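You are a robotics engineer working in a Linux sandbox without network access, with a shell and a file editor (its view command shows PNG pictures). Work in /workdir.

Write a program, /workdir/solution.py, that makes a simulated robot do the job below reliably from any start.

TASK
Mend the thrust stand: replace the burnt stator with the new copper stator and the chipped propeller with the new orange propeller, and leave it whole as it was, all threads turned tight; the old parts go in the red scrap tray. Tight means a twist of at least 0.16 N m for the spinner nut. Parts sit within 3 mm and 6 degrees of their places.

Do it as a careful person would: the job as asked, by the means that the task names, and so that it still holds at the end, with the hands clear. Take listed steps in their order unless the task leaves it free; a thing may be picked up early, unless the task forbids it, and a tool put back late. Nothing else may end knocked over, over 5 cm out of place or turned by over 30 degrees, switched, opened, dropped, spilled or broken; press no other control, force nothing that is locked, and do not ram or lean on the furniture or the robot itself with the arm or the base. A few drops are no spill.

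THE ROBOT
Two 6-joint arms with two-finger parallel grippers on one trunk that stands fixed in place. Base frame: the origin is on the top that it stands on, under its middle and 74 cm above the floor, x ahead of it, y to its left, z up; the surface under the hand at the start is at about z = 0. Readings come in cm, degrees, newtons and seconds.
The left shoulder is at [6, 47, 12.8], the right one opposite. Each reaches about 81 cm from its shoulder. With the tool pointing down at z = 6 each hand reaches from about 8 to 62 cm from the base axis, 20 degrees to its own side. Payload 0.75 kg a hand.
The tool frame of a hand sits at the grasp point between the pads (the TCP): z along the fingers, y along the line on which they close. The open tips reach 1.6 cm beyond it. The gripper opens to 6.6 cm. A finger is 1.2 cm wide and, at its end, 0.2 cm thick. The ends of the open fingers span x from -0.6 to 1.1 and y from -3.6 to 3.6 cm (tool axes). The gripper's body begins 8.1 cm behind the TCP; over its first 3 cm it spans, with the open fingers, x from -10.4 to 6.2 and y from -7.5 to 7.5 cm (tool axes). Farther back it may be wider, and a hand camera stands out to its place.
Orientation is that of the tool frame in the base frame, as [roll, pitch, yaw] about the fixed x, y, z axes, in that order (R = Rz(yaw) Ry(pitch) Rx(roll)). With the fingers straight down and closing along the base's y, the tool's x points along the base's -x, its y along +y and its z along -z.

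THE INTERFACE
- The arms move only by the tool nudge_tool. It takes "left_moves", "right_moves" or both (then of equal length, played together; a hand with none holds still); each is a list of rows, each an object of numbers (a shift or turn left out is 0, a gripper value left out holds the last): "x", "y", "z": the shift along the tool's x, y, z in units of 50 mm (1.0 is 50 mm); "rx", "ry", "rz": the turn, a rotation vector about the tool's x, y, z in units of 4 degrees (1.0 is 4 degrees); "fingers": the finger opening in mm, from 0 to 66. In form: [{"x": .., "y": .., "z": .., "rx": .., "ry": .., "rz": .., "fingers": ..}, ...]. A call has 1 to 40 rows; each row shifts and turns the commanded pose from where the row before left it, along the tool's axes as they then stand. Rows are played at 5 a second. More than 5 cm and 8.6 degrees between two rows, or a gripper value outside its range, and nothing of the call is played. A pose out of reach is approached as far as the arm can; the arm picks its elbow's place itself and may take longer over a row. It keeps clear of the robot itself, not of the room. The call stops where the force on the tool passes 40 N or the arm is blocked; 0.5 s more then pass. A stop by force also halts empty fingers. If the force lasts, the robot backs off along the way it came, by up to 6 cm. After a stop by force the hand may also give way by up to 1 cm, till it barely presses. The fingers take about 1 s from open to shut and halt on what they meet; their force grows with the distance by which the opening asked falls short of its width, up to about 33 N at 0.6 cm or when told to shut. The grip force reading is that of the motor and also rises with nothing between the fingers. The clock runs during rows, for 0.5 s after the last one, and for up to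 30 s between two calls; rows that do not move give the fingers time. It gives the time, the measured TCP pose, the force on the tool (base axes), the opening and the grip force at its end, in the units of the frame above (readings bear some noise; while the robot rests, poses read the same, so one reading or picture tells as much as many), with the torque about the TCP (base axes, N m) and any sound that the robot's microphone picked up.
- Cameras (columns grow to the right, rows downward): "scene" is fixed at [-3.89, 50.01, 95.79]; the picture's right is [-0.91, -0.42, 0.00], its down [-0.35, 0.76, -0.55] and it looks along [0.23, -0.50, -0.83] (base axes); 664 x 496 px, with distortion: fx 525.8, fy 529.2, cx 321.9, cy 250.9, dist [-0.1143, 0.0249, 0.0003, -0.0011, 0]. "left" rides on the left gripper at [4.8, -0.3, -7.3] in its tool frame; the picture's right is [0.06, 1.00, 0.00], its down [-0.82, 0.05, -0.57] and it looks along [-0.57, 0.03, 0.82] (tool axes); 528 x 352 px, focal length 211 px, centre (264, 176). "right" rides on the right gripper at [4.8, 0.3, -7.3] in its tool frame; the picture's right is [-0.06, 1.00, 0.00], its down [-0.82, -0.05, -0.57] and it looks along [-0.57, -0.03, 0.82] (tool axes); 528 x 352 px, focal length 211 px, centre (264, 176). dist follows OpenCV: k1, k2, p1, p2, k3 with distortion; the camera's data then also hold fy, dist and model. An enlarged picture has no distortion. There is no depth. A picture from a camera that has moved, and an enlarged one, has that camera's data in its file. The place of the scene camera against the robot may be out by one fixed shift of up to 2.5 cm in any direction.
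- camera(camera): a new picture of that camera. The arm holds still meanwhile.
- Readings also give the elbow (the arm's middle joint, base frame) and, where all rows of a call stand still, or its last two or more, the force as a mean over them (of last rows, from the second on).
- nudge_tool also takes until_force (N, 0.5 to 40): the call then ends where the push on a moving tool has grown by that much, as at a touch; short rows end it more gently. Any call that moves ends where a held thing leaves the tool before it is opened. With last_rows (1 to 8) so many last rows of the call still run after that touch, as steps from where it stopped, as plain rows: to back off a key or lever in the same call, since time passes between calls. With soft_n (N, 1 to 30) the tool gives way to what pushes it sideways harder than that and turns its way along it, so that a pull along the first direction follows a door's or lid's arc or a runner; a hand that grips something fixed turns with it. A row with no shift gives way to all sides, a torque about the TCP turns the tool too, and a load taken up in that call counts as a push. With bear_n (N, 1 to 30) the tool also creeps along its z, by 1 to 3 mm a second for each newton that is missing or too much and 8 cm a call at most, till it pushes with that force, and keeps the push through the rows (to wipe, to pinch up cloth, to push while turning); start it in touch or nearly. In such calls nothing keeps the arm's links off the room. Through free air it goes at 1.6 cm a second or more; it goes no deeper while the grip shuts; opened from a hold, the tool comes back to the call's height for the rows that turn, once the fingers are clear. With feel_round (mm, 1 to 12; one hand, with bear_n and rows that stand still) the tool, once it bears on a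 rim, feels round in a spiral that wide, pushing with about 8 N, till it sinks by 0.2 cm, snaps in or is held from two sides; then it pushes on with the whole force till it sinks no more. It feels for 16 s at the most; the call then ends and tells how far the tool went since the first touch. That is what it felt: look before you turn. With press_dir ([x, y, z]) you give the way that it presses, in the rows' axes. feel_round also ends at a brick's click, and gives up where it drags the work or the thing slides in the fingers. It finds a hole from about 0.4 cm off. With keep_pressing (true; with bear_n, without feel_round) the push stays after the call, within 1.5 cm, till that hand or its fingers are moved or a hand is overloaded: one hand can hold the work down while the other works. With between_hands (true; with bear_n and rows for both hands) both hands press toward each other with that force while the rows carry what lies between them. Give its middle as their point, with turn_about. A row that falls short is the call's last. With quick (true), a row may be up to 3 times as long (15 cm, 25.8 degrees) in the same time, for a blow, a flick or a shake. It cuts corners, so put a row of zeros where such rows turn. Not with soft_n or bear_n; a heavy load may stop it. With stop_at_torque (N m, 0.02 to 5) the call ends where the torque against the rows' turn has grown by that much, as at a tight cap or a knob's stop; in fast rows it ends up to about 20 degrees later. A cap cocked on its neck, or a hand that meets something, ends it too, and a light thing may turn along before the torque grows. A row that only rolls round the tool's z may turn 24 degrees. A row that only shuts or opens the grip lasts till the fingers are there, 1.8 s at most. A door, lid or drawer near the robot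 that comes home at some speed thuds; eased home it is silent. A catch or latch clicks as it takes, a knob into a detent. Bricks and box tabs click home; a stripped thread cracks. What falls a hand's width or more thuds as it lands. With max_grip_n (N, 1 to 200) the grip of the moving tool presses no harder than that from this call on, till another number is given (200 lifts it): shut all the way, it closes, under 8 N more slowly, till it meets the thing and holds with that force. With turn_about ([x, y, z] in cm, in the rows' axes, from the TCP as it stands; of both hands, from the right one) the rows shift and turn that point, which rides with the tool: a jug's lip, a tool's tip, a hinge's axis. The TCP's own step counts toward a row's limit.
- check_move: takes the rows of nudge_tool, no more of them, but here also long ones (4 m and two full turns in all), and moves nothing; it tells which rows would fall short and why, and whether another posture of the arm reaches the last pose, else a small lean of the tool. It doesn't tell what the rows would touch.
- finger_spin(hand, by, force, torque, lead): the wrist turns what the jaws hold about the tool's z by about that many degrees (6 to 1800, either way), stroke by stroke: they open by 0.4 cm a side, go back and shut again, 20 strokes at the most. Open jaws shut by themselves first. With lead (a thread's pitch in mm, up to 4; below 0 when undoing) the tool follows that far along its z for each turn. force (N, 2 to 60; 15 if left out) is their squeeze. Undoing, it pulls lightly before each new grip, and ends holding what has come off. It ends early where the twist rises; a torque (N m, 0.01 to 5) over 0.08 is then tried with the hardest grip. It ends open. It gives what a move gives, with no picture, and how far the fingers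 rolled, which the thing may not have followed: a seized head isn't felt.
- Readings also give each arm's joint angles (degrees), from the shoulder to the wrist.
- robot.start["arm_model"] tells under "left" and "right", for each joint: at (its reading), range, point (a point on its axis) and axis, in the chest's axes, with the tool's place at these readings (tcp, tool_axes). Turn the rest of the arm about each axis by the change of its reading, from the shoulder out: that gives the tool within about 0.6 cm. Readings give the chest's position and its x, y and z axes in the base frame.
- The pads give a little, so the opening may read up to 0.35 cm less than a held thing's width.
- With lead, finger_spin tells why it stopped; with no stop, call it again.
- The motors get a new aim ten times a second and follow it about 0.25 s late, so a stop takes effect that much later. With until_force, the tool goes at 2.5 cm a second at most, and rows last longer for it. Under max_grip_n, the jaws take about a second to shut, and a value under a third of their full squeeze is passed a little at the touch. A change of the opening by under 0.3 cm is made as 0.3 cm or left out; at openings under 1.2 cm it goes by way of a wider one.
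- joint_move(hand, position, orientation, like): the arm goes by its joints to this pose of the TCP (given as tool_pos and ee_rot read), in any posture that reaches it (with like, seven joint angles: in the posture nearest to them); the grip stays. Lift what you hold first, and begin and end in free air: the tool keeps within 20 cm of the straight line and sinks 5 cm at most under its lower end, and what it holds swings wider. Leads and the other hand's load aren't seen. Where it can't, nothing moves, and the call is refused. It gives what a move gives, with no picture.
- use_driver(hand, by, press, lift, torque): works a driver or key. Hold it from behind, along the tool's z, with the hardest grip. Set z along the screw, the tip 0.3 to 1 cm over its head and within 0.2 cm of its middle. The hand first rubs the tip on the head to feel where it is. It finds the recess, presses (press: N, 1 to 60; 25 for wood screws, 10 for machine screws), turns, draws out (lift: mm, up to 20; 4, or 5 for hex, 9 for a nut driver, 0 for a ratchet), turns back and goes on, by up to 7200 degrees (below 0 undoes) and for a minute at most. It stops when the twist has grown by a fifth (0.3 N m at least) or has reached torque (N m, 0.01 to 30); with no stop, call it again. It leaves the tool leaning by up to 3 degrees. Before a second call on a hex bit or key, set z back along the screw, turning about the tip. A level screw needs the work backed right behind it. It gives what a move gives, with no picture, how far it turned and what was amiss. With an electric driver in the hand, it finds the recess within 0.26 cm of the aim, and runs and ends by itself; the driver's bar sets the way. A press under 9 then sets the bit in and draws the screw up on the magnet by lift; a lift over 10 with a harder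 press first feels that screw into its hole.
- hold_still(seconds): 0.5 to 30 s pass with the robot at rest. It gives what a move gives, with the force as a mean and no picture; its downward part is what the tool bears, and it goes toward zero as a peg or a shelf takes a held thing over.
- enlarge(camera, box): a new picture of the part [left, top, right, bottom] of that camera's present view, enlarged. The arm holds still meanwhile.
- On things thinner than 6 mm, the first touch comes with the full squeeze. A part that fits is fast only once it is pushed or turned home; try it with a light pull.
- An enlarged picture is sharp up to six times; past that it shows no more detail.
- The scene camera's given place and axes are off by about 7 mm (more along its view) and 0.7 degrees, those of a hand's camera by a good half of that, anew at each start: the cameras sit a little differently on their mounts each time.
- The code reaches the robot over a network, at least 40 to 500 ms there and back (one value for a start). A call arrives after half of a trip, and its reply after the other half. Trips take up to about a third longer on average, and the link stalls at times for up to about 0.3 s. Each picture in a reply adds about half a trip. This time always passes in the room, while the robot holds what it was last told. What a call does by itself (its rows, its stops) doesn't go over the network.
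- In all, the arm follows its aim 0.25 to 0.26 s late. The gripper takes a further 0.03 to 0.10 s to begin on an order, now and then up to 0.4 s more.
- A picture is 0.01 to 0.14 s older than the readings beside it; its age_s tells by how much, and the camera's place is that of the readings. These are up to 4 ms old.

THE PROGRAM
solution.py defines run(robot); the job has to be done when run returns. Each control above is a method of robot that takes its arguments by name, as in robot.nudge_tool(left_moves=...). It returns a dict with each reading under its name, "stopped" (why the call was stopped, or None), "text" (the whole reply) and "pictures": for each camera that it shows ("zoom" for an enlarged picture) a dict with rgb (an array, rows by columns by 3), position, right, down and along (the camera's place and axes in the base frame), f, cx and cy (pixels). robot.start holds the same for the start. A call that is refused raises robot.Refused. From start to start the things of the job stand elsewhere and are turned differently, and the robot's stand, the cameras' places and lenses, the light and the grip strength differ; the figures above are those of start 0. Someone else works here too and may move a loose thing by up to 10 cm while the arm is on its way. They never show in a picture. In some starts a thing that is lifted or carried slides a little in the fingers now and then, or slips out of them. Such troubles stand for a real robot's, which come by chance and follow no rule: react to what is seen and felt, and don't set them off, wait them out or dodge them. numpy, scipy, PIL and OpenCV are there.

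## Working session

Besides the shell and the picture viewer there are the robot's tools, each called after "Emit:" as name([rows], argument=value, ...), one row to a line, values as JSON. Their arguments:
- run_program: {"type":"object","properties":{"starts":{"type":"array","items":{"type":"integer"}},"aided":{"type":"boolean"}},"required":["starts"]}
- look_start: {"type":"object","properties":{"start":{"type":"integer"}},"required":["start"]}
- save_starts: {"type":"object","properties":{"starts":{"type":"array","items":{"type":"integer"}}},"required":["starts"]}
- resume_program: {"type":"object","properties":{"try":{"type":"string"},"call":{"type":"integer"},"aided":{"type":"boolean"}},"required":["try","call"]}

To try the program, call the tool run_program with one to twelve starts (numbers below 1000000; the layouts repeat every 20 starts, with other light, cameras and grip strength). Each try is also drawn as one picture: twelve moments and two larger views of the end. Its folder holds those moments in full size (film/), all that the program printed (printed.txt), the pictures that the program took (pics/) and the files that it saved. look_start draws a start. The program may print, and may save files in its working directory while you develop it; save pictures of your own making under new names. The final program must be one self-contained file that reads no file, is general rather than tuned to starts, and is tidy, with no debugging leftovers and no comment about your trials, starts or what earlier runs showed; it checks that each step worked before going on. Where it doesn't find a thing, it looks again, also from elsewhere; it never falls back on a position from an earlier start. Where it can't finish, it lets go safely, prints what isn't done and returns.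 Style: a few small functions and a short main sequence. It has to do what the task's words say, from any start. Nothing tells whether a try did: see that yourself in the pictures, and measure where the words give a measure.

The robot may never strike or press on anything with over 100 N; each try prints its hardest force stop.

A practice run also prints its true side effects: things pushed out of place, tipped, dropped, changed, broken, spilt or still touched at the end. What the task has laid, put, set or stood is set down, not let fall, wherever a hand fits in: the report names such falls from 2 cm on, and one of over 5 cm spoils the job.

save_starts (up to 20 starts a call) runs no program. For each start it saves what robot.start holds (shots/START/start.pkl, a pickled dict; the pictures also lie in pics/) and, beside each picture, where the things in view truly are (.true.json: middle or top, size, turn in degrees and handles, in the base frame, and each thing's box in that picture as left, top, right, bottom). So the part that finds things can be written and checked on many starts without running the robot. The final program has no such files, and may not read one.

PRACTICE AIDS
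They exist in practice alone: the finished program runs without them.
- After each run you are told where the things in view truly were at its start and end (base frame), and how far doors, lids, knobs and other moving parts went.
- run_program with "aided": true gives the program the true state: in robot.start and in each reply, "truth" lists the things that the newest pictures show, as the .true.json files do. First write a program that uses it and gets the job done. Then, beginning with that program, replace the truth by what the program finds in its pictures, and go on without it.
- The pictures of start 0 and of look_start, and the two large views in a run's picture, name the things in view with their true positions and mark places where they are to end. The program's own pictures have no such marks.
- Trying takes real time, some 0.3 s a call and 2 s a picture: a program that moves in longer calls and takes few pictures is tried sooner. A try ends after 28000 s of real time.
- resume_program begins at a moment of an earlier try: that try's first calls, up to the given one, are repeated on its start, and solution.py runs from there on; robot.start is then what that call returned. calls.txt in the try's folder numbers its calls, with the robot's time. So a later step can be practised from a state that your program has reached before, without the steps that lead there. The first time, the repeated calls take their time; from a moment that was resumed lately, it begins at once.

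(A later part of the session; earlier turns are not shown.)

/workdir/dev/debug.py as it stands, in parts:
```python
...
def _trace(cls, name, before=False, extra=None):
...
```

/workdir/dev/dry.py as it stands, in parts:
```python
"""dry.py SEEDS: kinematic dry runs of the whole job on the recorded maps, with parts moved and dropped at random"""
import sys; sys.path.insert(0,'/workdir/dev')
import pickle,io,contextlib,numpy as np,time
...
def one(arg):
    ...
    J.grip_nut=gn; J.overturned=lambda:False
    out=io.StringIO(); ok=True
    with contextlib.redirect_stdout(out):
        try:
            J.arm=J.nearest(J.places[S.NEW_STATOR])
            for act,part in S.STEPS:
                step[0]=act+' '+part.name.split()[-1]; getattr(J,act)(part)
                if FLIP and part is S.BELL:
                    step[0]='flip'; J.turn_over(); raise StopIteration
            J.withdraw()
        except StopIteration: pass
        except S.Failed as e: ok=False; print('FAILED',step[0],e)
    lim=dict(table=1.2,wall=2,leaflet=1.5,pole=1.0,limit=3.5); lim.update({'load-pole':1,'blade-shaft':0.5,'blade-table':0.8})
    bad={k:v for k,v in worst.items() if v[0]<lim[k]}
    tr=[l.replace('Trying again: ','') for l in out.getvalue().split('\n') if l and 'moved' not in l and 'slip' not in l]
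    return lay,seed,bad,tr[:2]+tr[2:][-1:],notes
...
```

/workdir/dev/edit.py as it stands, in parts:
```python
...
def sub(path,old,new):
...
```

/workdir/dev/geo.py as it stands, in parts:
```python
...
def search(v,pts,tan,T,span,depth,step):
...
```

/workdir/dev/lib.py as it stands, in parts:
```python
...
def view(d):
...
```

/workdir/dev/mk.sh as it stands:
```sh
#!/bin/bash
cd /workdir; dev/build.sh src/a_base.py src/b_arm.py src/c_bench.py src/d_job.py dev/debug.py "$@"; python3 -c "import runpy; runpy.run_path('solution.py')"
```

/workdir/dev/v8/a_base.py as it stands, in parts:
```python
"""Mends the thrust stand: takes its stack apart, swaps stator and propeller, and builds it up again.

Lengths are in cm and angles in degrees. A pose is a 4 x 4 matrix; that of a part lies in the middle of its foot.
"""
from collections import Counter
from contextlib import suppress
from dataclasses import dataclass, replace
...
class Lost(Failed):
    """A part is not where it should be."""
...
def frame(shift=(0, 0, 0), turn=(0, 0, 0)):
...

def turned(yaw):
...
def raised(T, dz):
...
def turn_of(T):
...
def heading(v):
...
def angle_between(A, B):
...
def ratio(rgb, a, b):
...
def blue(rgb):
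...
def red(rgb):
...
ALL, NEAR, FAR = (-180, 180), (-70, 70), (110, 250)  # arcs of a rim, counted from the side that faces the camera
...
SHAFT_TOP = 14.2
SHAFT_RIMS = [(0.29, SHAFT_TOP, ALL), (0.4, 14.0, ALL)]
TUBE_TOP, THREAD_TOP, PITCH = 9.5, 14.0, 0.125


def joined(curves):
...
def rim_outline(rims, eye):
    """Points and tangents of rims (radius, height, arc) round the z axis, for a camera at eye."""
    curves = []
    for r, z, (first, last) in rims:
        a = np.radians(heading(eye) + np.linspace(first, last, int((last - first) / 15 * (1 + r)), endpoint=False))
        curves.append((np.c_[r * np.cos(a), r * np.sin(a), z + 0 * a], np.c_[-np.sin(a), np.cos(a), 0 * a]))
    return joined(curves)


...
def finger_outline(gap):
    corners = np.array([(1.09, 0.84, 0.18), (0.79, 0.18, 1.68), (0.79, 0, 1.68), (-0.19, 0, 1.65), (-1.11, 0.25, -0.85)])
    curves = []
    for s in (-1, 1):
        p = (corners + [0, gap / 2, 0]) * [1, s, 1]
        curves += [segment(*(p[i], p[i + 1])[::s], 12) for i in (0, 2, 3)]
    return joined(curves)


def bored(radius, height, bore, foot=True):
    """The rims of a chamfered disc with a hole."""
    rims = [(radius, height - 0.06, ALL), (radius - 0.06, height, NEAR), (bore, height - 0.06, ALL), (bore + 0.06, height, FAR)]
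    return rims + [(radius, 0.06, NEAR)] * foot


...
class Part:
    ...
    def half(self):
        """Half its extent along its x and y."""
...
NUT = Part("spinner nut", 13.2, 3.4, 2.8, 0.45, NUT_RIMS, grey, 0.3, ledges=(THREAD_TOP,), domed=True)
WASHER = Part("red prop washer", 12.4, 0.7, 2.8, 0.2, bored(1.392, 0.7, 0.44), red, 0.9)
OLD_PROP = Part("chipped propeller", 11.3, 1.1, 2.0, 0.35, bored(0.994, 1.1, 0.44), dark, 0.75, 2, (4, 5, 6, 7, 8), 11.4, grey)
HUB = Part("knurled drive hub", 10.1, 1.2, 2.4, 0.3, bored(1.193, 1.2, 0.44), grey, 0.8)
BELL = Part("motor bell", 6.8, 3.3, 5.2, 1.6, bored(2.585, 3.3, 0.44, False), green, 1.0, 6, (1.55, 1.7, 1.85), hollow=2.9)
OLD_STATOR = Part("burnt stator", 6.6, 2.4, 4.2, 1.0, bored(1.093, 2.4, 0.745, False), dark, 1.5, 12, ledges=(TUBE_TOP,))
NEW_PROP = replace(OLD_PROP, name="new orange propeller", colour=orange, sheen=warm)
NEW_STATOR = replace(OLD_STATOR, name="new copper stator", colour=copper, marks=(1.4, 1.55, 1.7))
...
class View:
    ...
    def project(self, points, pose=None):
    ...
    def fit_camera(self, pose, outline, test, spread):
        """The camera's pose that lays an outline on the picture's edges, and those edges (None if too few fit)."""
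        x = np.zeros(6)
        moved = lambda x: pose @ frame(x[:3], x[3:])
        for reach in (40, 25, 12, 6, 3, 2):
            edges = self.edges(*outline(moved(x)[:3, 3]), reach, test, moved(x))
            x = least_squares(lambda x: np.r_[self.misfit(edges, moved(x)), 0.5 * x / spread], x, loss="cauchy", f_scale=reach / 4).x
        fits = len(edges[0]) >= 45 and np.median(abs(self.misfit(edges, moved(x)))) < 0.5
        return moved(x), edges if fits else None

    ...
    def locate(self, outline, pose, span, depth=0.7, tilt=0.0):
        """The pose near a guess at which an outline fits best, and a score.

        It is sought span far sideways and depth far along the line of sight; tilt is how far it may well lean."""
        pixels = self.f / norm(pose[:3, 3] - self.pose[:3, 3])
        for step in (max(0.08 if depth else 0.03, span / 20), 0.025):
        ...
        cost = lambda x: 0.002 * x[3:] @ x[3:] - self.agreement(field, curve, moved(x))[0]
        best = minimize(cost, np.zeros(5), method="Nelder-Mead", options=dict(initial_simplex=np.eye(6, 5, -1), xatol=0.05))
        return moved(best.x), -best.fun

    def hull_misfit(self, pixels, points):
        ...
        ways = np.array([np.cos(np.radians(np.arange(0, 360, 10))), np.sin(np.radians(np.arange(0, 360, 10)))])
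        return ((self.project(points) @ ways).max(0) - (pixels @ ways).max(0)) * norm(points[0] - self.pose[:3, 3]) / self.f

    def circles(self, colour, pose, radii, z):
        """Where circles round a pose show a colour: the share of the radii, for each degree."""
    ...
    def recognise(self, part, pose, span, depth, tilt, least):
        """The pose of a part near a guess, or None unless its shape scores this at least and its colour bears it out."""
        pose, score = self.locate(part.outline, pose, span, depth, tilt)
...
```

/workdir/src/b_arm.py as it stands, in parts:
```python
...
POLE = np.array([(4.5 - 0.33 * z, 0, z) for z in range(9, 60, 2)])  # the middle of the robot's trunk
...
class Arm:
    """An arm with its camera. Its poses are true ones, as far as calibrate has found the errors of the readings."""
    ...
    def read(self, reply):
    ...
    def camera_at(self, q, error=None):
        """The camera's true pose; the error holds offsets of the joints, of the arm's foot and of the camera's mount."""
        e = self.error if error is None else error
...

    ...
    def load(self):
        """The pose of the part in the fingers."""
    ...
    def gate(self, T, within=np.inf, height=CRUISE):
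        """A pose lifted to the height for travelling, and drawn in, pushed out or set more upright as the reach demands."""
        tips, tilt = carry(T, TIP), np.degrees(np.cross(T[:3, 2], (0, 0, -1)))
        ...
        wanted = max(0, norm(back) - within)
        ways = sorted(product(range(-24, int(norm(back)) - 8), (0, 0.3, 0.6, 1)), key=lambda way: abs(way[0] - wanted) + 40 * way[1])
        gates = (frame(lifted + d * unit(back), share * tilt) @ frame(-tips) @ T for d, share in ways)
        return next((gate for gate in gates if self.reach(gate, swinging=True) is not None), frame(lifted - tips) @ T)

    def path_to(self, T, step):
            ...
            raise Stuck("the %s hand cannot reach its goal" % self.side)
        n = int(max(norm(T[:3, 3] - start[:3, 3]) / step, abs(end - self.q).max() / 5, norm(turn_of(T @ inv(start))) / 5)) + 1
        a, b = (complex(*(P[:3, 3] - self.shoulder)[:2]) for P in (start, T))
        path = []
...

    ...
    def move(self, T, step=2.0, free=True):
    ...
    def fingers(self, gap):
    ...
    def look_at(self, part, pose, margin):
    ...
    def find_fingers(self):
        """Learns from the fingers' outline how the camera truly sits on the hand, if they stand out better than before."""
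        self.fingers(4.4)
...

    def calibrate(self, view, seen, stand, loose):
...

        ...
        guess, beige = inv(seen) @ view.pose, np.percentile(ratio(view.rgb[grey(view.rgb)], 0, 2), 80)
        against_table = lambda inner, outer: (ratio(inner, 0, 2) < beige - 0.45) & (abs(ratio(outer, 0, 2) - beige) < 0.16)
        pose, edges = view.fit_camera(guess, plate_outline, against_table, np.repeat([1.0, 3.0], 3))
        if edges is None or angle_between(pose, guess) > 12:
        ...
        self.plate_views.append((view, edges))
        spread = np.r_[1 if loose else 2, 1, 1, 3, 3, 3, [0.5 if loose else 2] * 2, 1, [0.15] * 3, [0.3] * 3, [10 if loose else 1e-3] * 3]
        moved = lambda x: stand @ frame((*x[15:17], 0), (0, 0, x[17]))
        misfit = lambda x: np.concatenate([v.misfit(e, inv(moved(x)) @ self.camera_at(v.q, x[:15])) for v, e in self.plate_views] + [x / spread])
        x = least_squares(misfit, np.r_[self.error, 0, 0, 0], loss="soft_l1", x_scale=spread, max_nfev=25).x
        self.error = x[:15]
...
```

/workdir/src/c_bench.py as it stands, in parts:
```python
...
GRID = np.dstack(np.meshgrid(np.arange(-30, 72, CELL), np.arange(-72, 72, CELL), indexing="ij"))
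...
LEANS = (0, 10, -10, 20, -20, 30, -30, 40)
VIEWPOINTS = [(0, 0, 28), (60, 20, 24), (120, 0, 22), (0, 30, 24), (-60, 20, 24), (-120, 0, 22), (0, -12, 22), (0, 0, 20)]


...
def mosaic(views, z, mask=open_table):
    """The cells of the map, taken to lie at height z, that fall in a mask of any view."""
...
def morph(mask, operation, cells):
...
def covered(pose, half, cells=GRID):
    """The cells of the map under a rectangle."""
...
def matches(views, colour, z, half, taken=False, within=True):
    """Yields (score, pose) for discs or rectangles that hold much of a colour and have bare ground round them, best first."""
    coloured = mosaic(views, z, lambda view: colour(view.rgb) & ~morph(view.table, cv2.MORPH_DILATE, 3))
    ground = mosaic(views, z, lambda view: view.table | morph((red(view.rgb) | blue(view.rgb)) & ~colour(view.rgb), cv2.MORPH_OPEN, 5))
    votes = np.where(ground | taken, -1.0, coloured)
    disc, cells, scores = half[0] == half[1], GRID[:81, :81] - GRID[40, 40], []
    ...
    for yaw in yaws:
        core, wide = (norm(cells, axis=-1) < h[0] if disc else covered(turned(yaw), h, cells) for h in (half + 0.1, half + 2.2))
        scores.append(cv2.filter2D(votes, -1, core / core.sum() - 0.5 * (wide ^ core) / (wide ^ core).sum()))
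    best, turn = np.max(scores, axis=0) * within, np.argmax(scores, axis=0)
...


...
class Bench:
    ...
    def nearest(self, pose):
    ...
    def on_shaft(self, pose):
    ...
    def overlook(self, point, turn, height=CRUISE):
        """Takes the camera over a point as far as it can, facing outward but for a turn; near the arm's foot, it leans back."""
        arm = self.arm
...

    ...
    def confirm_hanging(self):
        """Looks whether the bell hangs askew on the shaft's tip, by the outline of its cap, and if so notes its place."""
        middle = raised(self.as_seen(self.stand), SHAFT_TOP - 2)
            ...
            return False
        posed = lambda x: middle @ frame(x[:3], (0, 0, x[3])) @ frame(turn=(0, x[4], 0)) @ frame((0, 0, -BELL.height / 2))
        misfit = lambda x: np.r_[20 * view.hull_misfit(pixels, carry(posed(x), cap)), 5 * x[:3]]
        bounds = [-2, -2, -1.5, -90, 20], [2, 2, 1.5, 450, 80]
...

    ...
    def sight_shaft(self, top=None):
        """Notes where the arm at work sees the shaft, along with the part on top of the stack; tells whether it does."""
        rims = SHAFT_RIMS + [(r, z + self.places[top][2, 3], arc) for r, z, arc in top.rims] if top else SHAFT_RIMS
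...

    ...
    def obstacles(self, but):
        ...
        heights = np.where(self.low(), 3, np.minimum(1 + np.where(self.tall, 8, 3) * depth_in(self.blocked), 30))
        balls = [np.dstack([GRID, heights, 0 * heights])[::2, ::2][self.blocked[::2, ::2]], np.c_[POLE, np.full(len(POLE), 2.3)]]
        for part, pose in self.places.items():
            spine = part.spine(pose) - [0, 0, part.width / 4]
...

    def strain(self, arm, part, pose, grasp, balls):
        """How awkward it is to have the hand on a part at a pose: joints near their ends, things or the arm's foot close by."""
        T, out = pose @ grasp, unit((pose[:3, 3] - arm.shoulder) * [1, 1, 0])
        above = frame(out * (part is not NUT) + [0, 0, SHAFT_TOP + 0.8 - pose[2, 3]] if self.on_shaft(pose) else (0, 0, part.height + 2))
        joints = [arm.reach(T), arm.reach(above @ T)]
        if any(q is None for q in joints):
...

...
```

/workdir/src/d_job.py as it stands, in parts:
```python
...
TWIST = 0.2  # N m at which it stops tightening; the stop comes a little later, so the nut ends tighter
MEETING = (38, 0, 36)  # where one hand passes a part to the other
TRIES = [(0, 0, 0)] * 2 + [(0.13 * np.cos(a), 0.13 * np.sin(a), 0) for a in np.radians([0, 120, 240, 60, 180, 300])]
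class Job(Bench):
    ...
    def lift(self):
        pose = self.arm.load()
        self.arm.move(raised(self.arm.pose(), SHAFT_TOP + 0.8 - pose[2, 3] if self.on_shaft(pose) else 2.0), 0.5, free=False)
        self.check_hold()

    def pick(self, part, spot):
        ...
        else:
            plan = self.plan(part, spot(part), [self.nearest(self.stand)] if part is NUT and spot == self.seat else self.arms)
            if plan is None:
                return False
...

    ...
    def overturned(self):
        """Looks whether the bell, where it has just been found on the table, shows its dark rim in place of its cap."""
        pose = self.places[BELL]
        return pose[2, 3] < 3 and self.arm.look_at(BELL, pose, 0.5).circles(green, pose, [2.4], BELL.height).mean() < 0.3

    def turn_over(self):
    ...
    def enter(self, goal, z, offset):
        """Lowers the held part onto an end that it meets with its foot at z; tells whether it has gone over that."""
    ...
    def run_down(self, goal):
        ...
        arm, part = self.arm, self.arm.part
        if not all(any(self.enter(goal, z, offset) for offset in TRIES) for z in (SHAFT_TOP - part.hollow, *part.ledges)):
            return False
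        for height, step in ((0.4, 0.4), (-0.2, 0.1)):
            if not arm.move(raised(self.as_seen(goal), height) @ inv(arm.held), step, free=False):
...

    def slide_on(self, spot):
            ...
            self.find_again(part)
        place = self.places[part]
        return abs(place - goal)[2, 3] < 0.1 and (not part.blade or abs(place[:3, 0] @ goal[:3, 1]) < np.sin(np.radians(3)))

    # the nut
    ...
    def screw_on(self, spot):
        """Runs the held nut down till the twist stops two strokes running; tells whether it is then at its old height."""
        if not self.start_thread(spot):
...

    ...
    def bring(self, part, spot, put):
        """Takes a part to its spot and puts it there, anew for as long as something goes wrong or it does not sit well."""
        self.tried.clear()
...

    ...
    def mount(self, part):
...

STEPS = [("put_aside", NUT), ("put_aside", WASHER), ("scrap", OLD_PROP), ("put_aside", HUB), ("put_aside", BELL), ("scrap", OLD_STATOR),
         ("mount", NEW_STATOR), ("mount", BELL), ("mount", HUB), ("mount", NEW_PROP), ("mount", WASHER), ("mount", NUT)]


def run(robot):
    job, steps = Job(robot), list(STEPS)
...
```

Emit:
run_program(starts=[172,173,184,185], aided=true)

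```text
start 172: the program ran to its end; ended at 1673 s after 765 calls; force stops 0; side effects: none; picture: runs/026_start172/film.png
truly, at the start (base frame, cm): new copper stator middle [49.0, -5.1, 1.2], turned 56.0 degrees; motor bell middle [35.0, 2.0, 8.5], turned -90.0 degrees; knurled drive hub middle [35.0, 2.0, 10.7], turned -90.0 degrees; new orange propeller middle [23.6, -17.2, 0.6], turned -65.0 degrees; red prop washer middle [35.0, 2.0, 12.8], turned -90.0 degrees; spinner nut middle [35.0, 2.0, 14.9], turned -90.0 degrees; burnt stator middle [35.0, 2.0, 7.8], turned -90.0 degrees; chipped propeller middle [35.0, 2.0, 11.9], turned -90.0 degrees; red scrap tray top [38.8, 32.3, 0.4], turned -71.0 degrees; red scrap tray middle [38.8, 32.3, 1.5], turned -71.0 degrees
truly, at the end (base frame, cm): new copper stator middle [35.0, 2.0, 7.8], turned 60.0 degrees; motor bell middle [35.0, 2.0, 8.5], turned -32.0 degrees; knurled drive hub middle [35.0, 2.0, 10.7], turned -97.0 degrees; new orange propeller middle [35.0, 2.0, 11.9], turned 89.0 degrees; red prop washer middle [35.0, 2.0, 12.8], turned -91.0 degrees; spinner nut middle [35.0, 2.0, 14.9], turned 112.0 degrees; burnt stator middle [40.8, 33.1, 1.6], turned 17.0 degrees; chipped propeller middle [35.6, 31.0, 1.0], turned -69.0 degrees; red scrap tray top [38.8, 32.3, 0.4], turned -71.0 degrees; red scrap tray middle [38.8, 32.3, 1.5], turned -71.0 degrees
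Trying again: emulated
   [call 755 nudge_tool stopped: stopped in row 29 (left hand): the torque grew by the amount asked; the commanded pose is now the measured one]
   [call 761 nudge_tool stopped: stopped in row 3 (left hand): the torque grew by the amount asked; the commanded pose is now the measured one]
The thrust stand is mended.

start 173: the program ran to its end; ended at 1495 s after 808 calls; force stops 0; side effects: none; picture: runs/026_start173/film.png
truly, at the start (base frame, cm): new copper stator middle [37.6, -31.9, 1.2], turned -149.0 degrees; motor bell middle [35.0, 2.0, 8.5], turned -90.0 degrees; knurled drive hub middle [35.0, 2.0, 10.7], turned -90.0 degrees; new orange propeller middle [10.2, -11.6, 0.6], turned -24.0 degrees; red prop washer middle [35.0, 2.0, 12.8], turned -90.0 degrees; spinner nut middle [35.0, 2.0, 14.9], turned -90.0 degrees; burnt stator middle [35.0, 2.0, 7.8], turned -90.0 degrees; chipped propeller middle [35.0, 2.0, 11.9], turned -90.0 degrees; red scrap tray top [33.3, 33.0, 0.4], turned -79.0 degrees; red scrap tray middle [33.3, 33.0, 1.5], turned -79.0 degrees
truly, at the end (base frame, cm): new copper stator middle [35.0, 2.0, 7.8], turned 0.0 degrees; motor bell middle [35.0, 2.0, 8.5], turned -30.0 degrees; knurled drive hub middle [35.0, 2.0, 10.7], turned -91.0 degrees; new orange propeller middle [35.0, 2.0, 11.9], turned -91.0 degrees; red prop washer middle [35.0, 2.0, 12.8], turned 152.0 degrees; spinner nut middle [35.0, 2.0, 14.9], turned 111.0 degrees; burnt stator middle [35.4, 33.4, 1.6], turned 12.0 degrees; chipped propeller middle [30.0, 32.2, 1.0], turned -78.0 degrees; red scrap tray top [33.3, 33.0, 0.4], turned -79.0 degrees; red scrap tray middle [33.3, 33.0, 1.5], turned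 -79.0 degrees
Trying again: emulated
   [call 793 nudge_tool stopped: stopped in row 36 (left hand): the torque grew by the amount asked; the commanded pose is now the measured one]
   [call 804 nudge_tool stopped: stopped in row 4 (left hand): the torque grew by the amount asked; the commanded pose is now the measured one]
The thrust stand is mended.

start 184: the program ran to its end; ended at 1510 s after 878 calls; force stops 0; side effects: none; picture: runs/026_start184/film.png
truly, at the start (base frame, cm): new copper stator middle [22.1, -26.0, 1.2], turned 6.0 degrees; motor bell middle [10.0, -8.0, 8.5], turned -90.0 degrees; knurled drive hub middle [10.0, -8.0, 10.7], turned -90.0 degrees; new orange propeller middle [-7.6, -16.7, 0.6], turned 159.0 degrees; red prop washer middle [10.0, -8.0, 12.8], turned -90.0 degrees; spinner nut middle [10.0, -8.0, 14.9], turned -90.0 degrees; chipped propeller middle [10.0, -8.0, 11.9], turned -90.0 degrees; thrust stand leaflet middle [40.9, -7.1, 13.3], turned -91.0 degrees
truly, at the end (base frame, cm): new copper stator middle [10.0, -8.0, 7.8], turned 149.0 degrees; motor bell middle [10.0, -8.0, 8.5], turned -86.0 degrees; knurled drive hub middle [10.0, -8.0, 10.7], turned -70.0 degrees; new orange propeller middle [10.0, -7.9, 11.9], turned -91.0 degrees; red prop washer middle [10.0, -8.1, 12.8], turned -76.0 degrees; spinner nut middle [10.0, -8.0, 14.9], turned 94.0 degrees; burnt stator middle [19.7, 22.3, 1.6], turned 6.0 degrees; chipped propeller middle [14.2, 21.5, 1.0], turned -81.0 degrees; red scrap tray middle [17.4, 22.1, 1.5], turned -79.0 degrees; thrust stand leaflet middle [40.9, -7.1, 13.3], turned -91.0 degrees
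Trying again: emulated
   [call 464 nudge_tool stopped: stopped in row 5 (right hand): the held thing left the tool; the commanded pose is now the measured one]
Trying again: the motor bell has slipped from the fingers
Trying again: the knurled drive hub has been moved
   [call 861 nudge_tool stopped: stopped in row 33 (right hand): the torque grew by the amount asked; the commanded pose is now the measured one]
   [call 869 nudge_tool stopped: stopped in row 3 (right hand): the torque grew by the amount asked; the commanded pose is now the measured one]
The thrust stand is mended.

start 185: the program ran to its end; ended at 1199 s after 693 calls; force stops 0; side effects: none; picture: runs/026_start185/film.png
truly, at the start (base frame, cm): new copper stator middle [16.3, -36.5, 1.2], turned -48.0 degrees; motor bell middle [30.0, -8.0, 8.5], turned -90.0 degrees; knurled drive hub middle [30.0, -8.0, 10.7], turned -90.0 degrees; new orange propeller middle [29.2, -25.9, 0.6], turned 162.0 degrees; red prop washer middle [30.0, -8.0, 12.8], turned -90.0 degrees; spinner nut middle [30.0, -8.0, 14.9], turned -90.0 degrees; burnt stator middle [30.0, -8.0, 7.8], turned -90.0 degrees; chipped propeller middle [30.0, -8.0, 11.9], turned -90.0 degrees; red scrap tray top [36.0, 22.4, 0.4], turned -90.0 degrees; thrust stand leaflet middle [58.0, -9.7, 13.3], turned -96.0 degrees; red scrap tray middle [36.0, 22.4, 1.5], turned -90.0 degrees
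truly, at the end (base frame, cm): new copper stator middle [30.0, -8.0, 7.8], turned 30.0 degrees; motor bell middle [30.1, -8.0, 8.5], turned -32.0 degrees; knurled drive hub middle [30.0, -8.0, 10.7], turned -91.0 degrees; new orange propeller middle [30.0, -8.0, 11.9], turned -91.0 degrees; red prop washer middle [30.0, -8.0, 12.8], turned -91.0 degrees; spinner nut middle [30.0, -8.0, 14.9], turned 59.0 degrees; burnt stator middle [38.2, 22.4, 1.6], turned 0.0 degrees; chipped propeller middle [32.5, 22.3, 1.0], turned -90.0 degrees; red scrap tray top [36.0, 22.4, 0.4], turned -90.0 degrees; red scrap tray middle [36.0, 22.4, 1.5], turned -90.0 degrees; thrust stand leaflet middle [58.0, -9.7, 13.3], turned -96.0 degrees
Trying again: emulated
   [call 683 nudge_tool stopped: stopped in row 7 (right hand): the torque grew by the amount asked; the commanded pose is now the measured one]
   [call 689 nudge_tool stopped: stopped in row 3 (right hand): the torque grew by the amount asked; the commanded pose is now the measured one]
The thrust stand is mended.
```

```bash
cd /workdir; for s in 172 173 184 185; do echo == $s; grep -n "turn_over\|overturned" runs/026_start$s/out.txt | cut -c1-260; done; awk '/> turn_over/{c++} c==2' runs/026_start184/out.txt | head -40 | sed 's/  */ /g' | cut -c1-200
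```

```text
== 172
120: 259  > turn_over t=
144: 325    overturned -> True truth {'name': 'motor bell', 'centre': [14.7, 7.4, 1.7], 'size': [5.2, 5.2, 3.3], 'yaw': 106.0, 'tilt': 180, 'foot_top_z': [0.0, 3.3]}
145: 325    > turn_over t=
168: 394    overturned -> False truth {'name': 'motor bell', 'centre': [14.8, 7.3, 1.7], 'size': [5.2, 5.2, 3.3], 'yaw': -59.0, 'tilt': 0, 'foot_top_z': [0.0, 3.3]}
== 173
126: 274  > turn_over t=
150: 332    overturned -> True truth {'name': 'motor bell', 'centre': [17.7, -5.6, 1.7], 'size': [5.2, 5.2, 3.3], 'yaw': 90.0, 'tilt': 180, 'foot_top_z': [0.0, 3.3]}
151: 332    > turn_over t=
176: 388    overturned -> False truth {'name': 'motor bell', 'centre': [53.5, 38.3, 1.7], 'size': [5.2, 5.2, 3.3], 'yaw': -29.0, 'tilt': 0, 'foot_top_z': [0.0, 3.3]}
== 184
120: 320  > turn_over t=
144: 385    overturned -> True truth {'name': 'motor bell', 'centre': [23.9, -3.0, 1.7], 'size': [5.2, 5.2, 3.3], 'yaw': -29.0, 'tilt': 180, 'foot_top_z': [0.0, 3.3]}
145: 385    > turn_over t=
168: 446    overturned -> False truth {'name': 'motor bell', 'centre': [23.8, -2.9, 1.7], 'size': [5.2, 5.2, 3.3], 'yaw': -90.0, 'tilt': 0, 'foot_top_z': [0.0, 3.3]}
179: 480    overturned -> False truth {'name': 'motor bell', 'centre': [23.8, -2.8, 1.7], 'size': [5.2, 5.2, 3.3], 'yaw': -90.0, 'tilt': 0, 'foot_top_z': [0.0, 3.3]}
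== 185
121: 256  > turn_over t=
145: 319    overturned -> True truth {'name': 'motor bell', 'centre': [17.3, -3.1, 1.8], 'size': [5.2, 5.2, 3.3], 'yaw': -83.0, 'tilt': 180, 'foot_top_z': [0.1, 3.4]}
146: 319    > turn_over t=
169: 388    overturned -> False truth {'name': 'motor bell', 'centre': [17.3, -2.9, 1.7], 'size': [5.2, 5.2, 3.3], 'yaw': -31.0, 'tilt': 0, 'foot_top_z': [0.0, 3.3]}
 385 > turn_over t=
 385 free_spot motor bell -> <[24.50 -8.00 0.00] 0.0 t0.0> 
 385 plan motor bell <[24.50 -8.00 0.00] 0.0 t0.0> (left, right) -> (right, <[-0.69 0.40 3.25] 150.0 t20.0>) 
 389 inspect motor bell <[24.54 -3.43 0.08] -8.0 t0.0> 1.200 -> <[24.50 -3.40 -0.08] -0.3 t0.0> score 0.57 truth [23.90 -3.00 0.05] yaw -29.0 tilt 180
 391 inspect motor bell <[24.50 -3.40 -0.08] -0.3 t0.0> 0.500 -> <[24.48 -3.38 -0.02] 0.0 t0.0> score 0.55 truth [23.90 -3.00 0.05] yaw -29.0 tilt 180
 393 settle <[23.79 -2.98 3.23] 150.0 t20.0> -> None miss [-0.00 0.02 -0.04] tilt 0.5 F [0.4, 0.1, 2.1]
 394 shut_on motor bell -> None at <[24.47 -3.48 1.66] 150.8 t20.4> gap 5.13 F [-0.7, -2.8, 3.1] M 0.04
 396 inspect motor bell <[24.31 -3.80 1.46] 0.3 t0.9> 0.700 0.900 1.500 -> <[24.31 -3.75 1.52] 0.9 t0.3> score 0.49 truth [23.70 -3.40 1.55] yaw -29.0 tilt 179
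 404 inspect motor bell <[38.08 -3.35 36.10] -0.2 t90.0> 2.500 -> <[37.94 -2.87 36.69] -178.5 t89.4> score 0.66 truth [37.20 -0.70 34.95] yaw -177.0 tilt 90
 406 inspect motor bell <[37.94 -2.87 36.69] -178.5 t89.4> 1.200 -> <[37.88 -2.88 36.77] 1.7 t89.4> score 0.67 truth [37.20 -0.70 35.05] yaw -177.0 tilt 90
 408 inspect motor bell <[37.88 -2.88 36.77] 1.7 t89.4> 0.600 -> <[37.89 -2.92 36.79] 1.8 t89.7> score 0.70 truth [37.20 -0.70 35.05] yaw -177.0 tilt 90
 410 shut_on motor bell -> None at <[37.83 -1.37 36.91] 21.2 t89.7> gap 5.13 F [-5.2, 4.6, 0.2] M -0.13
 414 > set_down free_spot t=746.8
 414 free_spot motor bell -> <[24.50 -3.50 0.00] 0.0 t0.0> 
 417 still_free <[24.50 -3.50 0.00] -120.0 t0.0> -> True 
 420 inspect motor bell <[24.47 -3.75 4.04] -120.2 t0.4> 0.700 0.900 1.500 -> <[24.49 -3.66 3.99] -116.7 t1.1> score 0.68 truth [23.90 -3.30 4.05] yaw -87.0 tilt 1
 422 settle <[24.30 -3.49 3.31] 176.8 t1.1> 0.200 0.500 -> None miss [-0.09 0.17 -0.12] tilt 0.1 F [3.4, -12.5, 1.1]
 425 inspect motor bell <[24.50 -3.50 0.00] -120.0 t0.0> 1.200 -> <[24.46 -3.30 -0.03] -120.5 t0.0> score 0.72 truth [23.80 -2.90 0.05] yaw -90.0 tilt 0
 425 set_down -> True 
 425 > find_again motor bell t=
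 438 > find motor bell (view, view, view) t=
 438 sightings motor bell (view, view, view) <[24.68 -3.11 0.00] 0.0 t0.0> -> (<[24.50 -3.50 0.00] 0.0 t0.0>) 
 445 inspect motor bell <[24.50 -3.50 0.00] 0.0 t0.0> 1.600 -> <[24.47 -3.30 0.11] -1.1 t0.0> score 0.70 truth [23.80 -2.90 0.05] yaw -90.0 tilt 0
 446 overturned -> False truth {'name': 'motor bell', 'centre': [23.8, -2.9, 1.7], 'size': [5.2, 5.2, 3.3], 'yaw': -90.0, 'tilt': 0, 'foot_top_z': [0.0, 3.3]}
 446 free_spot motor bell -> <[24.50 -8.00 0.00] 0.0 t0.0> 
 446 plan motor bell <[24.50 -8.00 0.00] 0.0 t0.0> (left, right) -> (right, <[-0.25 0.00 3.25] 180.0 t0.0>) 
 450 inspect motor bell <[24.47 -3.30 0.11] -1.1 t0.0> 1.200 -> <[24.41 -3.31 0.01] -0.3 t0.0> score 0.75 truth [23.80 -2.90 0.05] yaw -90.0 tilt 0
 452 inspect motor bell <[24.41 -3.31 0.01] -0.3 t0.0> 0.500 -> <[24.40 -3.33 0.00] -0.3 t0.0> score 0.78 truth [23.80 -2.90 0.05] yaw -90.0 tilt 0
 462 settle <[24.15 -3.33 3.25] 179.7 t0.0> -> None miss [ 0.06 -0.03 -0.09] tilt 0.7 F [2.2, 3.1, -1.4]
 463 shut_on motor bell -> None at <[24.40 -3.30 1.52] -179.8 t0.3> gap 5.13 F [2.1, 2.7, -0.2] M 0.0
 464 > find_again motor bell t=829.3
 476 > find motor bell (view, view, view) t=
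 476 sightings motor bell (view, view, view) <[24.40 -3.09 0.00] 0.0 t0.0> -> (<[24.50 -3.00 0.00] 0.0 t0.0>) 
 479 inspect motor bell <[24.50 -3.00 0.00] 0.0 t0.0> 1.600 -> <[24.42 -3.26 0.13] -1.3 t0.0> score 0.70 truth [23.80 -2.80 0.05] yaw -90.0 tilt 0
 480 overturned -> False truth {'name': 'motor bell', 'centre': [23.8, -2.8, 1.7], 'size': [5.2, 5.2, 3.3], 'yaw': -90.0, 'tilt': 0, 'foot_top_z': [0.0, 3.3]}
 480 free_spot motor bell -> <[24.50 -8.00 0.00] 0.0 t0.0> 
 480 plan motor bell <[24.50 -8.00 0.00] 0.0 t0.0> (left, right) -> (right, <[-0.33 0.00 3.42] -0.0 t20.0>) 
 484 inspect motor bell <[24.42 -3.26 0.13] -1.3 t0.0> 1.200 -> <[24.41 -3.31 0.02] -2.4 t0.0> score 0.79 truth [23.80 -2.80 0.05] yaw -90.0 tilt 0
 486 inspect motor bell <[24.41 -3.31 0.02] -2.4 t0.0> 0.500 -> <[24.41 -3.32 0.04] -1.4 t0.0> score 0.71 truth [23.80 -2.80 0.05] yaw -90.0 tilt 0
 490 settle <[24.09 -3.32 3.46] -1.4 t20.0> -> None miss [-0.00 -0.00 -0.08] tilt 0.3 F [0.7, -1.7, -0.7]
```

```bash
cd /workdir; sed -i 's/MEETING = (38, 0, 36)/MEETING = (38, 0, 42)/' src/d_job.py; sed -i "s/J.turn_over(); raise StopIteration/J.turn_over(); J.unload(); J.withdraw(); raise StopIteration/" dev/dry.py; time FLIP=1 python3 dev/dry.py 0 1
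```

```text
20 runs
real	1m25.067s
user	2m39.936s
sys	0m4.928s
```

```bash
cd /workdir; ls runs/026_start184; for r in runs/02[3-6]_start*; do python3 - "$r" <<'EOF'
import sys,re
t=open(sys.argv[1]+'/out.txt').read().split('\n')
o=[]
for name,fold in (('new copper stator',30),('motor bell',60),('new orange propeller',180)):
    k=[i for i,l in enumerate(t) if 'confirm_on_shaft '+name+' -> True' in l]
    if not k: o.append('-'); continue
    l=t[k[-1]-1]; m=re.search(r'-> <\[.*?\] (\S+) t.*yaw (\S+)',l)
    if not m: o.append('?'); continue
    f=lambda a:(a+90+fold/2)%fold-fold/2
    o.append('%5.1f/%5.1f'%(f(float(m[1])),f(float(m[2]))))
print(sys.argv[1][-12:],*o)
EOF
done
```

```text
calls.txt
film
film.png
log.pkl
out.txt
pics
printed.txt
solution.py
/023_start14   0.0/  1.0  29.7/  1.0  -0.2/  0.0
/023_start16   0.0/  0.0 -29.7/  0.0   0.7/ -1.0
/023_start18   0.8/  0.0 -29.1/ -1.0   0.9/  0.0
s/023_start9   0.1/  0.0  29.1/  0.0  -0.2/ -1.0
024_start150  -0.6/  0.0 -29.0/  0.0  -0.2/ -1.0
024_start151   0.7/  0.0 -28.1/  2.0   0.2/ -1.0
024_start152  -0.9/  0.0  28.8/ -1.0  -2.1/ -1.0
024_start153  -0.1/  0.0 -29.4/  1.0  -0.2/ -1.0
024_start154   1.4/  1.0  29.4/ -1.0   0.7/  0.0
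024_start155   1.5/  0.0 -27.5/  1.0   0.3/ -1.0
024_start156   0.0/  0.0  28.0/ -1.0   0.4/ -1.0
024_start157  -1.4/  0.0 -29.9/  0.0  -0.8/ -1.0
024_start158   1.6/  0.0 -29.0/  1.0   1.6/ -1.0
024_start159  -2.0/  0.0  28.7/  0.0  -1.5/ -1.0
024_start160 - - -
024_start161 - - -
025_start160  -0.2/  0.0  28.9/ -1.0  -0.8/ -1.0
025_start161  -0.4/  0.0  29.5/  0.0  -0.1/  0.0
025_start162  -0.8/  0.0  29.0/ -2.0   0.2/ -1.0
025_start163  -0.3/  0.0 -28.7/  0.0  -1.0/ -1.0
025_start164  -2.0/  0.0 -29.6/  1.0  -1.3/  0.0
025_start165   0.3/ 12.0   8.5/-20.0 -
025_start166   2.3/  1.0 -27.6/  1.0   1.5/ -1.0
025_start167  -0.9/  0.0 -26.5/  1.0   1.2/  0.0
025_start168  -2.2/  0.0  28.9/  0.0  -0.4/  0.0
025_start169   1.3/  1.0 -28.6/  0.0   0.3/ -1.0
025_start170  -2.0/  0.0  27.8/  0.0  -0.5/  0.0
025_start171   0.4/  0.0  29.8/  1.0   0.1/ -1.0
026_start172  -1.1/  0.0  26.1/ -2.0  -0.8/ -1.0
026_start173  -0.2/  0.0 -29.6/  0.0  -1.3/ -2.0
026_start184  -1.7/ -1.0 -25.2/  4.0  -1.4/ -1.0
026_start185   0.2/  0.0  28.9/ -2.0   0.0/ -1.0
```

```bash
cd /workdir; cat > /tmp/e1.py <<'EOF'
import sys; sys.path.insert(0,'/workdir/dev')
from edit import *
sub('d_job.py','''        place = self.places[part]
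        return abs(place - goal)[2, 3] < 0.1 and (not part.blade or abs(place[:3, 0] @ goal[:3, 1]) < np.sin(np.radians(3)))
''','''        miss, period = inv(goal) @ self.places[part], 360 / (part.fold or 360)
        twist = (heading(miss[:3, 0]) + period / 2) % period - period / 2
        return abs(miss[2, 3]) < 0.1 and abs(twist) < 2.5 + sum(self.tried.values())
''')
EOF
python3 /tmp/e1.py; cat src/*.py | awk '{n[int(length/10)]++} END{for(k=10;k<17;k++)print k*10,n[k]}'; grep -nE '^.{121,}$' src/*.py | cut -d: -f1,2 | tr '\n' ' ' ; python3 -m pyflakes --version 2>&1 | head -1; python3 -m black --version 2>&1 | head -1; python3 --version
```

```text
100 58
110 62
120 36
130 6
140 1
150 
160 
src/a_base.py:189 src/a_base.py:199 src/a_base.py:238 src/a_base.py:240 src/a_base.py:241 src/a_base.py:298 src/a_base.py:331 src/a_base.py:337 src/a_base.py:353 src/b_arm.py:85 src/b_arm.py:118 src/b_arm.py:122 src/b_arm.py:131 src/b_arm.py:278 src/b_arm.py:295 src/b_arm.py:300 src/b_arm.py:302 src/c_bench.py:9 src/c_bench.py:40 src/c_bench.py:42 src/c_bench.py:47 src/c_bench.py:198 src/c_bench.py:233 src/c_bench.py:239 src/c_bench.py:283 src/c_bench.py:327 src/c_bench.py:337 src/c_bench.py:339 src/d_job.py:47 src/d_job.py:55 src/d_job.py:99 src/d_job.py:148 src/d_job.py:229 src/d_job.py:248 src/d_job.py:293 
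python3.13: No module named pyflakes
python3.13: No module named black
Python 3.13.15
```

```bash
cd /workdir; cat > /tmp/e1.py <<'EOF'
import sys; sys.path.insert(0,'/workdir/dev')
from edit import *
A,B,C,D='a_base.py','b_arm.py','c_bench.py','d_job.py'
sub(A,'''"""Mends the thrust stand: takes its stack apart, swaps stator and propeller, and builds it up again.

Lengths''','''"""Mends the thrust stand: takes its stack apart, swaps stator and propeller, and builds it up again.

A View finds known outlines in a picture, an Arm moves a hand and learns the errors of its readings, the Bench keeps a
map of the table and chooses places and grasps, and the Job handles the parts. The main sequence is at the end.

Lengths''')
sub(A,'''    corners = np.array([(1.09, 0.84, 0.18), (0.79, 0.18, 1.68), (0.79, 0, 1.68), (-0.19, 0, 1.65), (-1.11, 0.25, -0.85)])
    curves = []
    for s in (-1, 1):
        p = (corners + [0, gap / 2, 0]) * [1, s, 1]''','''    curves = []
    for s in (-1, 1):
        p = (FINGER + [0, gap / 2, 0]) * [1, s, 1]''')
sub(A,'''TUBE_TOP, THREAD_TOP, PITCH = 9.5, 14.0, 0.125
''','''TUBE_TOP, THREAD_TOP, PITCH = 9.5, 14.0, 0.125
FINGER = np.array([(1.09, 0.84, 0.18), (0.79, 0.18, 1.68), (0.79, 0, 1.68), (-0.19, 0, 1.65), (-1.11, 0.25, -0.85)])
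''')
sub(A,'''    rims = [(radius, height - 0.06, ALL), (radius - 0.06, height, NEAR), (bore, height - 0.06, ALL), (bore + 0.06, height, FAR)]
    return rims + [(radius, 0.06, NEAR)] * foot''','''    outer = [(radius, height - 0.06, ALL), (radius - 0.06, height, NEAR)]
    inner = [(bore, height - 0.06, ALL), (bore + 0.06, height, FAR)]
    return outer + inner + [(radius, 0.06, NEAR)] * foot''')
sub(A,'''OLD_PROP = Part("chipped propeller", 11.3, 1.1, 2.0, 0.35, bored(0.994, 1.1, 0.44), dark, 0.75, 2, (4, 5, 6, 7, 8), 11.4, grey)''',
'''OLD_PROP = Part("chipped propeller", 11.3, 1.1, 2.0, 0.35, bored(0.994, 1.1, 0.44), dark, 0.75,
                fold=2, marks=(4, 5, 6, 7, 8), blade=11.4, sheen=grey)''')
sub(A,'''green, 1.0, 6, (1.55, 1.7, 1.85), hollow=2.9)''','''green, 1.0,
            fold=6, marks=(1.55, 1.7, 1.85), hollow=2.9)''')
sub(A,'''dark, 1.5, 12, ledges=(TUBE_TOP,))''','''dark, 1.5,
                  fold=12, ledges=(TUBE_TOP,))''')
sub(A,'''            x = least_squares(lambda x: np.r_[self.misfit(edges, moved(x)), 0.5 * x / spread], x, loss="cauchy", f_scale=reach / 4).x
''','''            misfit = lambda x: np.r_[self.misfit(edges, moved(x)), 0.5 * x / spread]
            x = least_squares(misfit, x, loss="cauchy", f_scale=reach / 4).x
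''')
sub(A,'''        best = minimize(cost, np.zeros(5), method="Nelder-Mead", options=dict(initial_simplex=np.eye(6, 5, -1), xatol=0.05))
''','''        options = dict(initial_simplex=np.eye(6, 5, -1), xatol=0.05)
        best = minimize(cost, np.zeros(5), method="Nelder-Mead", options=options)
''')
sub(A,'''        return ((self.project(points) @ ways).max(0) - (pixels @ ways).max(0)) * norm(points[0] - self.pose[:3, 3]) / self.f
''','''        miss = (self.project(points) @ ways).max(0) - (pixels @ ways).max(0)
        return miss * norm(points[0] - self.pose[:3, 3]) / self.f
''')
sub(A,'''"""The pose of a part near a guess, or None unless its shape scores this at least and its colour bears it out."""''','''"""The pose of a part near a guess; None if its shape scores too low or its colour does not bear it out."""''')
sub(B,'''"""The camera's true pose; the error holds offsets of the joints, of the arm's foot and of the camera's mount."""''','''"""The camera's true pose; the error holds offsets of the joints, the arm's foot and the camera's mount."""''')
sub(B,'''"""A pose lifted to the height for travelling, and drawn in, pushed out or set more upright as the reach demands."""''','''"""A pose lifted for travelling, and drawn in, pushed out or set more upright as the reach demands."""''')
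sub(B,'''        ways = sorted(product(range(-24, int(norm(back)) - 8), (0, 0.3, 0.6, 1)), key=lambda way: abs(way[0] - wanted) + 40 * way[1])
''','''        ways = product(range(-24, int(norm(back)) - 8), (0, 0.3, 0.6, 1))
        ways = sorted(ways, key=lambda way: abs(way[0] - wanted) + 40 * way[1])
''')
sub(B,'''        n = int(max(norm(T[:3, 3] - start[:3, 3]) / step, abs(end - self.q).max() / 5, norm(turn_of(T @ inv(start))) / 5)) + 1
''','''        n = int(max(norm(T[:3, 3] - start[:3, 3]) / step, abs(end - self.q).max() / 5, angle_between(T, start) / 5)) + 1
''')
sub(B,'''"""Learns from the fingers' outline how the camera truly sits on the hand, if they stand out better than before."""''','''"""Learns from the fingers' outline how the camera sits on the hand, if they stand out better than before."""''')
sub(B,'''        against_table = lambda inner, outer: (ratio(inner, 0, 2) < beige - 0.45) & (abs(ratio(outer, 0, 2) - beige) < 0.16)
        pose, edges = view.fit_camera(guess, plate_outline, against_table, np.repeat([1.0, 3.0], 3))''','''        on_table = lambda inner, outer: (ratio(inner, 0, 2) < beige - 0.45) & (abs(ratio(outer, 0, 2) - beige) < 0.16)
        pose, edges = view.fit_camera(guess, plate_outline, on_table, np.repeat([1.0, 3.0], 3))''')
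sub(B,'''        spread = np.r_[1 if loose else 2, 1, 1, 3, 3, 3, [0.5 if loose else 2] * 2, 1, [0.15] * 3, [0.3] * 3, [10 if loose else 1e-3] * 3]
''','''        swivel, foot, place = (1, 0.5, 10) if loose else (2, 2, 1e-3)
        spread = np.r_[swivel, 1, 1, 3, 3, 3, foot, foot, 1, np.repeat([0.15, 0.3, place], 3)]
''')
sub(B,'''        misfit = lambda x: np.concatenate([v.misfit(e, inv(moved(x)) @ self.camera_at(v.q, x[:15])) for v, e in self.plate_views] + [x / spread])
''','''        camera = lambda view, x: inv(moved(x)) @ self.camera_at(view.q, x[:15])
        misfit = lambda x: np.concatenate([v.misfit(e, camera(v, x)) for v, e in self.plate_views] + [x / spread])
''')
sub(C,'''VIEWPOINTS = [(0, 0, 28), (60, 20, 24), (120, 0, 22), (0, 30, 24), (-60, 20, 24), (-120, 0, 22), (0, -12, 22), (0, 0, 20)]
''','''VIEWPOINTS = [(0, 0, 28), (60, 20, 24), (120, 0, 22), (0, 30, 24),  # turn, lean and distance of the looks at the plate
              (-60, 20, 24), (-120, 0, 22), (0, -12, 22), (0, 0, 20)]
''')
sub(C,'''"""Yields (score, pose) for discs or rectangles that hold much of a colour and have bare ground round them, best first."""''','''"""Yields (score, pose) for discs or rectangles full of a colour and with bare ground round them, best first."""''')
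sub(C,'''    ground = mosaic(views, z, lambda view: view.table | morph((red(view.rgb) | blue(view.rgb)) & ~colour(view.rgb), cv2.MORPH_OPEN, 5))
''','''    tray_or_plate = lambda rgb: morph((red(rgb) | blue(rgb)) & ~colour(rgb), cv2.MORPH_OPEN, 5)
    ground = mosaic(views, z, lambda view: view.table | tray_or_plate(view.rgb))
''')
sub(C,'''        core, wide = (norm(cells, axis=-1) < h[0] if disc else covered(turned(yaw), h, cells) for h in (half + 0.1, half + 2.2))
''','''        shape = lambda half: norm(cells, axis=-1) < half[0] if disc else covered(turned(yaw), half, cells)
        core, wide = shape(half + 0.1), shape(half + 2.2)
''')
sub(C,'''"""Takes the camera over a point as far as it can, facing outward but for a turn; near the arm's foot, it leans back."""''','''"""Takes the camera over a point as far as it can, facing outward but for a turn, and leaning back if near."""''')
sub(C,'''"""Looks whether the bell hangs askew on the shaft's tip, by the outline of its cap, and if so notes its place."""''','''"""Looks by the outline of its cap whether the bell hangs askew on the shaft, and if so notes its place."""''')
sub(C,'''        posed = lambda x: middle @ frame(x[:3], (0, 0, x[3])) @ frame(turn=(0, x[4], 0)) @ frame((0, 0, -BELL.height / 2))
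''','''        foot = frame((0, 0, -BELL.height / 2))
        posed = lambda x: middle @ frame(x[:3], (0, 0, x[3])) @ frame(turn=(0, x[4], 0)) @ foot
''')
sub(C,'''"""Notes where the arm at work sees the shaft, along with the part on top of the stack; tells whether it does."""''','''"""Notes where the arm at work sees the shaft and the part on top of the stack; tells whether it does."""''')
sub(C,'''        balls = [np.dstack([GRID, heights, 0 * heights])[::2, ::2][self.blocked[::2, ::2]], np.c_[POLE, np.full(len(POLE), 2.3)]]
''','''        tops = np.dstack([GRID, heights, 0 * heights])[::2, ::2][self.blocked[::2, ::2]]
        balls = [tops, np.c_[POLE, np.full(len(POLE), 2.3)]]
''')
sub(C,'''"""How awkward it is to have the hand on a part at a pose: joints near their ends, things or the arm's foot close by."""''','''"""How awkward a grasp on a part is at a pose: joints near their ends, things or the arm's foot close by."""''')
sub(C,'''        above = frame(out * (part is not NUT) + [0, 0, SHAFT_TOP + 0.8 - pose[2, 3]] if self.on_shaft(pose) else (0, 0, part.height + 2))
''','''        off_shaft = out * (part is not NUT) + [0, 0, SHAFT_TOP + 0.8 - pose[2, 3]]
        above = frame(off_shaft if self.on_shaft(pose) else (0, 0, part.height + 2))
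''')
sub(D,'''        self.arm.move(raised(self.arm.pose(), SHAFT_TOP + 0.8 - pose[2, 3] if self.on_shaft(pose) else 2.0), 0.5, free=False)
''','''        height = SHAFT_TOP + 0.8 - pose[2, 3] if self.on_shaft(pose) else 2.0
        self.arm.move(raised(self.arm.pose(), height), 0.5, free=False)
''')
sub(D,'''            plan = self.plan(part, spot(part), [self.nearest(self.stand)] if part is NUT and spot == self.seat else self.arms)
''','''            arms = [self.nearest(self.stand)] if part is NUT and spot == self.seat else self.arms
            plan = self.plan(part, spot(part), arms)
''')
sub(D,'''"""Looks whether the bell, where it has just been found on the table, shows its dark rim in place of its cap."""''','''"""Looks whether the bell, just found on the table, shows its dark rim in place of its cap."""''')
sub(D,'''        return pose[2, 3] < 3 and self.arm.look_at(BELL, pose, 0.5).circles(green, pose, [2.4], BELL.height).mean() < 0.3
''','''        cap = self.arm.look_at(BELL, pose, 0.5).circles(green, pose, [2.4], BELL.height).mean()
        return pose[2, 3] < 3 and cap < 0.3
''')
sub(D,'''        if not all(any(self.enter(goal, z, offset) for offset in TRIES) for z in (SHAFT_TOP - part.hollow, *part.ledges)):
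            return False
''','''        for z in (SHAFT_TOP - part.hollow, *part.ledges):
            if not any(self.enter(goal, z, offset) for offset in TRIES):
                return False
''')
sub(D,'''"""Runs the held nut down till the twist stops two strokes running; tells whether it is then at its old height."""''','''"""Runs the held nut down till the twist stops two strokes running; tells whether it is at its old height."""''')
sub(D,'''"""Takes a part to its spot and puts it there, anew for as long as something goes wrong or it does not sit well."""''','''"""Takes a part to its spot and puts it there, and does so anew if something goes wrong or it sits badly."""''')
sub(D,'''STEPS = [("put_aside", NUT), ("put_aside", WASHER), ("scrap", OLD_PROP), ("put_aside", HUB), ("put_aside", BELL), ("scrap", OLD_STATOR),
         ("mount", NEW_STATOR), ("mount", BELL), ("mount", HUB), ("mount", NEW_PROP), ("mount", WASHER), ("mount", NUT)]
''','''STEPS = [("put_aside", NUT), ("put_aside", WASHER), ("scrap", OLD_PROP),
         ("put_aside", HUB), ("put_aside", BELL), ("scrap", OLD_STATOR),
         ("mount", NEW_STATOR), ("mount", BELL), ("mount", HUB),
         ("mount", NEW_PROP), ("mount", WASHER), ("mount", NUT)]
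''')
EOF
python3 /tmp/e1.py; grep -nE '^.{121,}$' src/*.py; python3 - <<'EOF'
import ast,re,glob
src=''.join(open(f).read() for f in sorted(glob.glob('/workdir/src/*.py')))
t=ast.parse(src)
names=set()
for n in ast.walk(t):
    if isinstance(n,(ast.FunctionDef,ast.ClassDef)): names.add(n.name)
    if isinstance(n,ast.alias): names.add(n.asname or n.name)
for n in t.body:
    if isinstance(n,ast.Assign):
        for x in ast.walk(n.targets[0]):
            if isinstance(x,ast.Name): names.add(x.id)
print([n for n in names if len(re.findall(r'\b%s\b'%re.escape(n),src))<2])
EOF
dev/mk.sh; python3 dev/dry.py 1 2 0 4 5 9 14 2
```

```text
['run']
9 1 {'wall': (1.9, 'mount propeller', [36, -55, 20])} [] ['propeller->[ 35 -55]', 'washer->[ 17 -25]']
6 runs
```

```bash
cd /workdir; cat > dev/drop3.py <<'EOF'


# ---- dev: emulated slips of random parts at random moments of a carry ----
_trace(Job, 'turn_over', True); _trace(Job, 'overturned', extra=lambda s, r: 'truth %s' % LOG.truth.get('motor bell'))
_follow, _S = Arm.follow, {}
def _follow2(self, path, free=True):
    if self.part and not _S:
        rng = np.random.default_rng(int(abs(self.error.sum() * 1e6)))
        _S.update(rng=rng, parts=list(rng.choice([NUT, WASHER, OLD_PROP, HUB, OLD_STATOR, NEW_PROP, NEW_STATOR, WASHER, HUB, NUT], 2, replace=False)))
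    if self.part and self.part in _S['parts'] and free and len(path) > 3 and self.load()[2, 3] > 1.0:
        if _S['rng'].random() < 0.22:
            k = int(_S['rng'].integers(1, len(path))); part = self.part; _S['parts'].remove(part)
            _follow(self, path[:k], False); where = self.load()[:3, 3].round(1)
            self.fingers(part.width + 1.6); self.robot.hold_still(seconds=1)
            raise Lost('emulated slip of the %s at %s' % (part.name, where))
    return _follow(self, path, free)
Arm.follow = _follow2
EOF
dev/mk.sh dev/drop3.py
```

```text
(no output)
```

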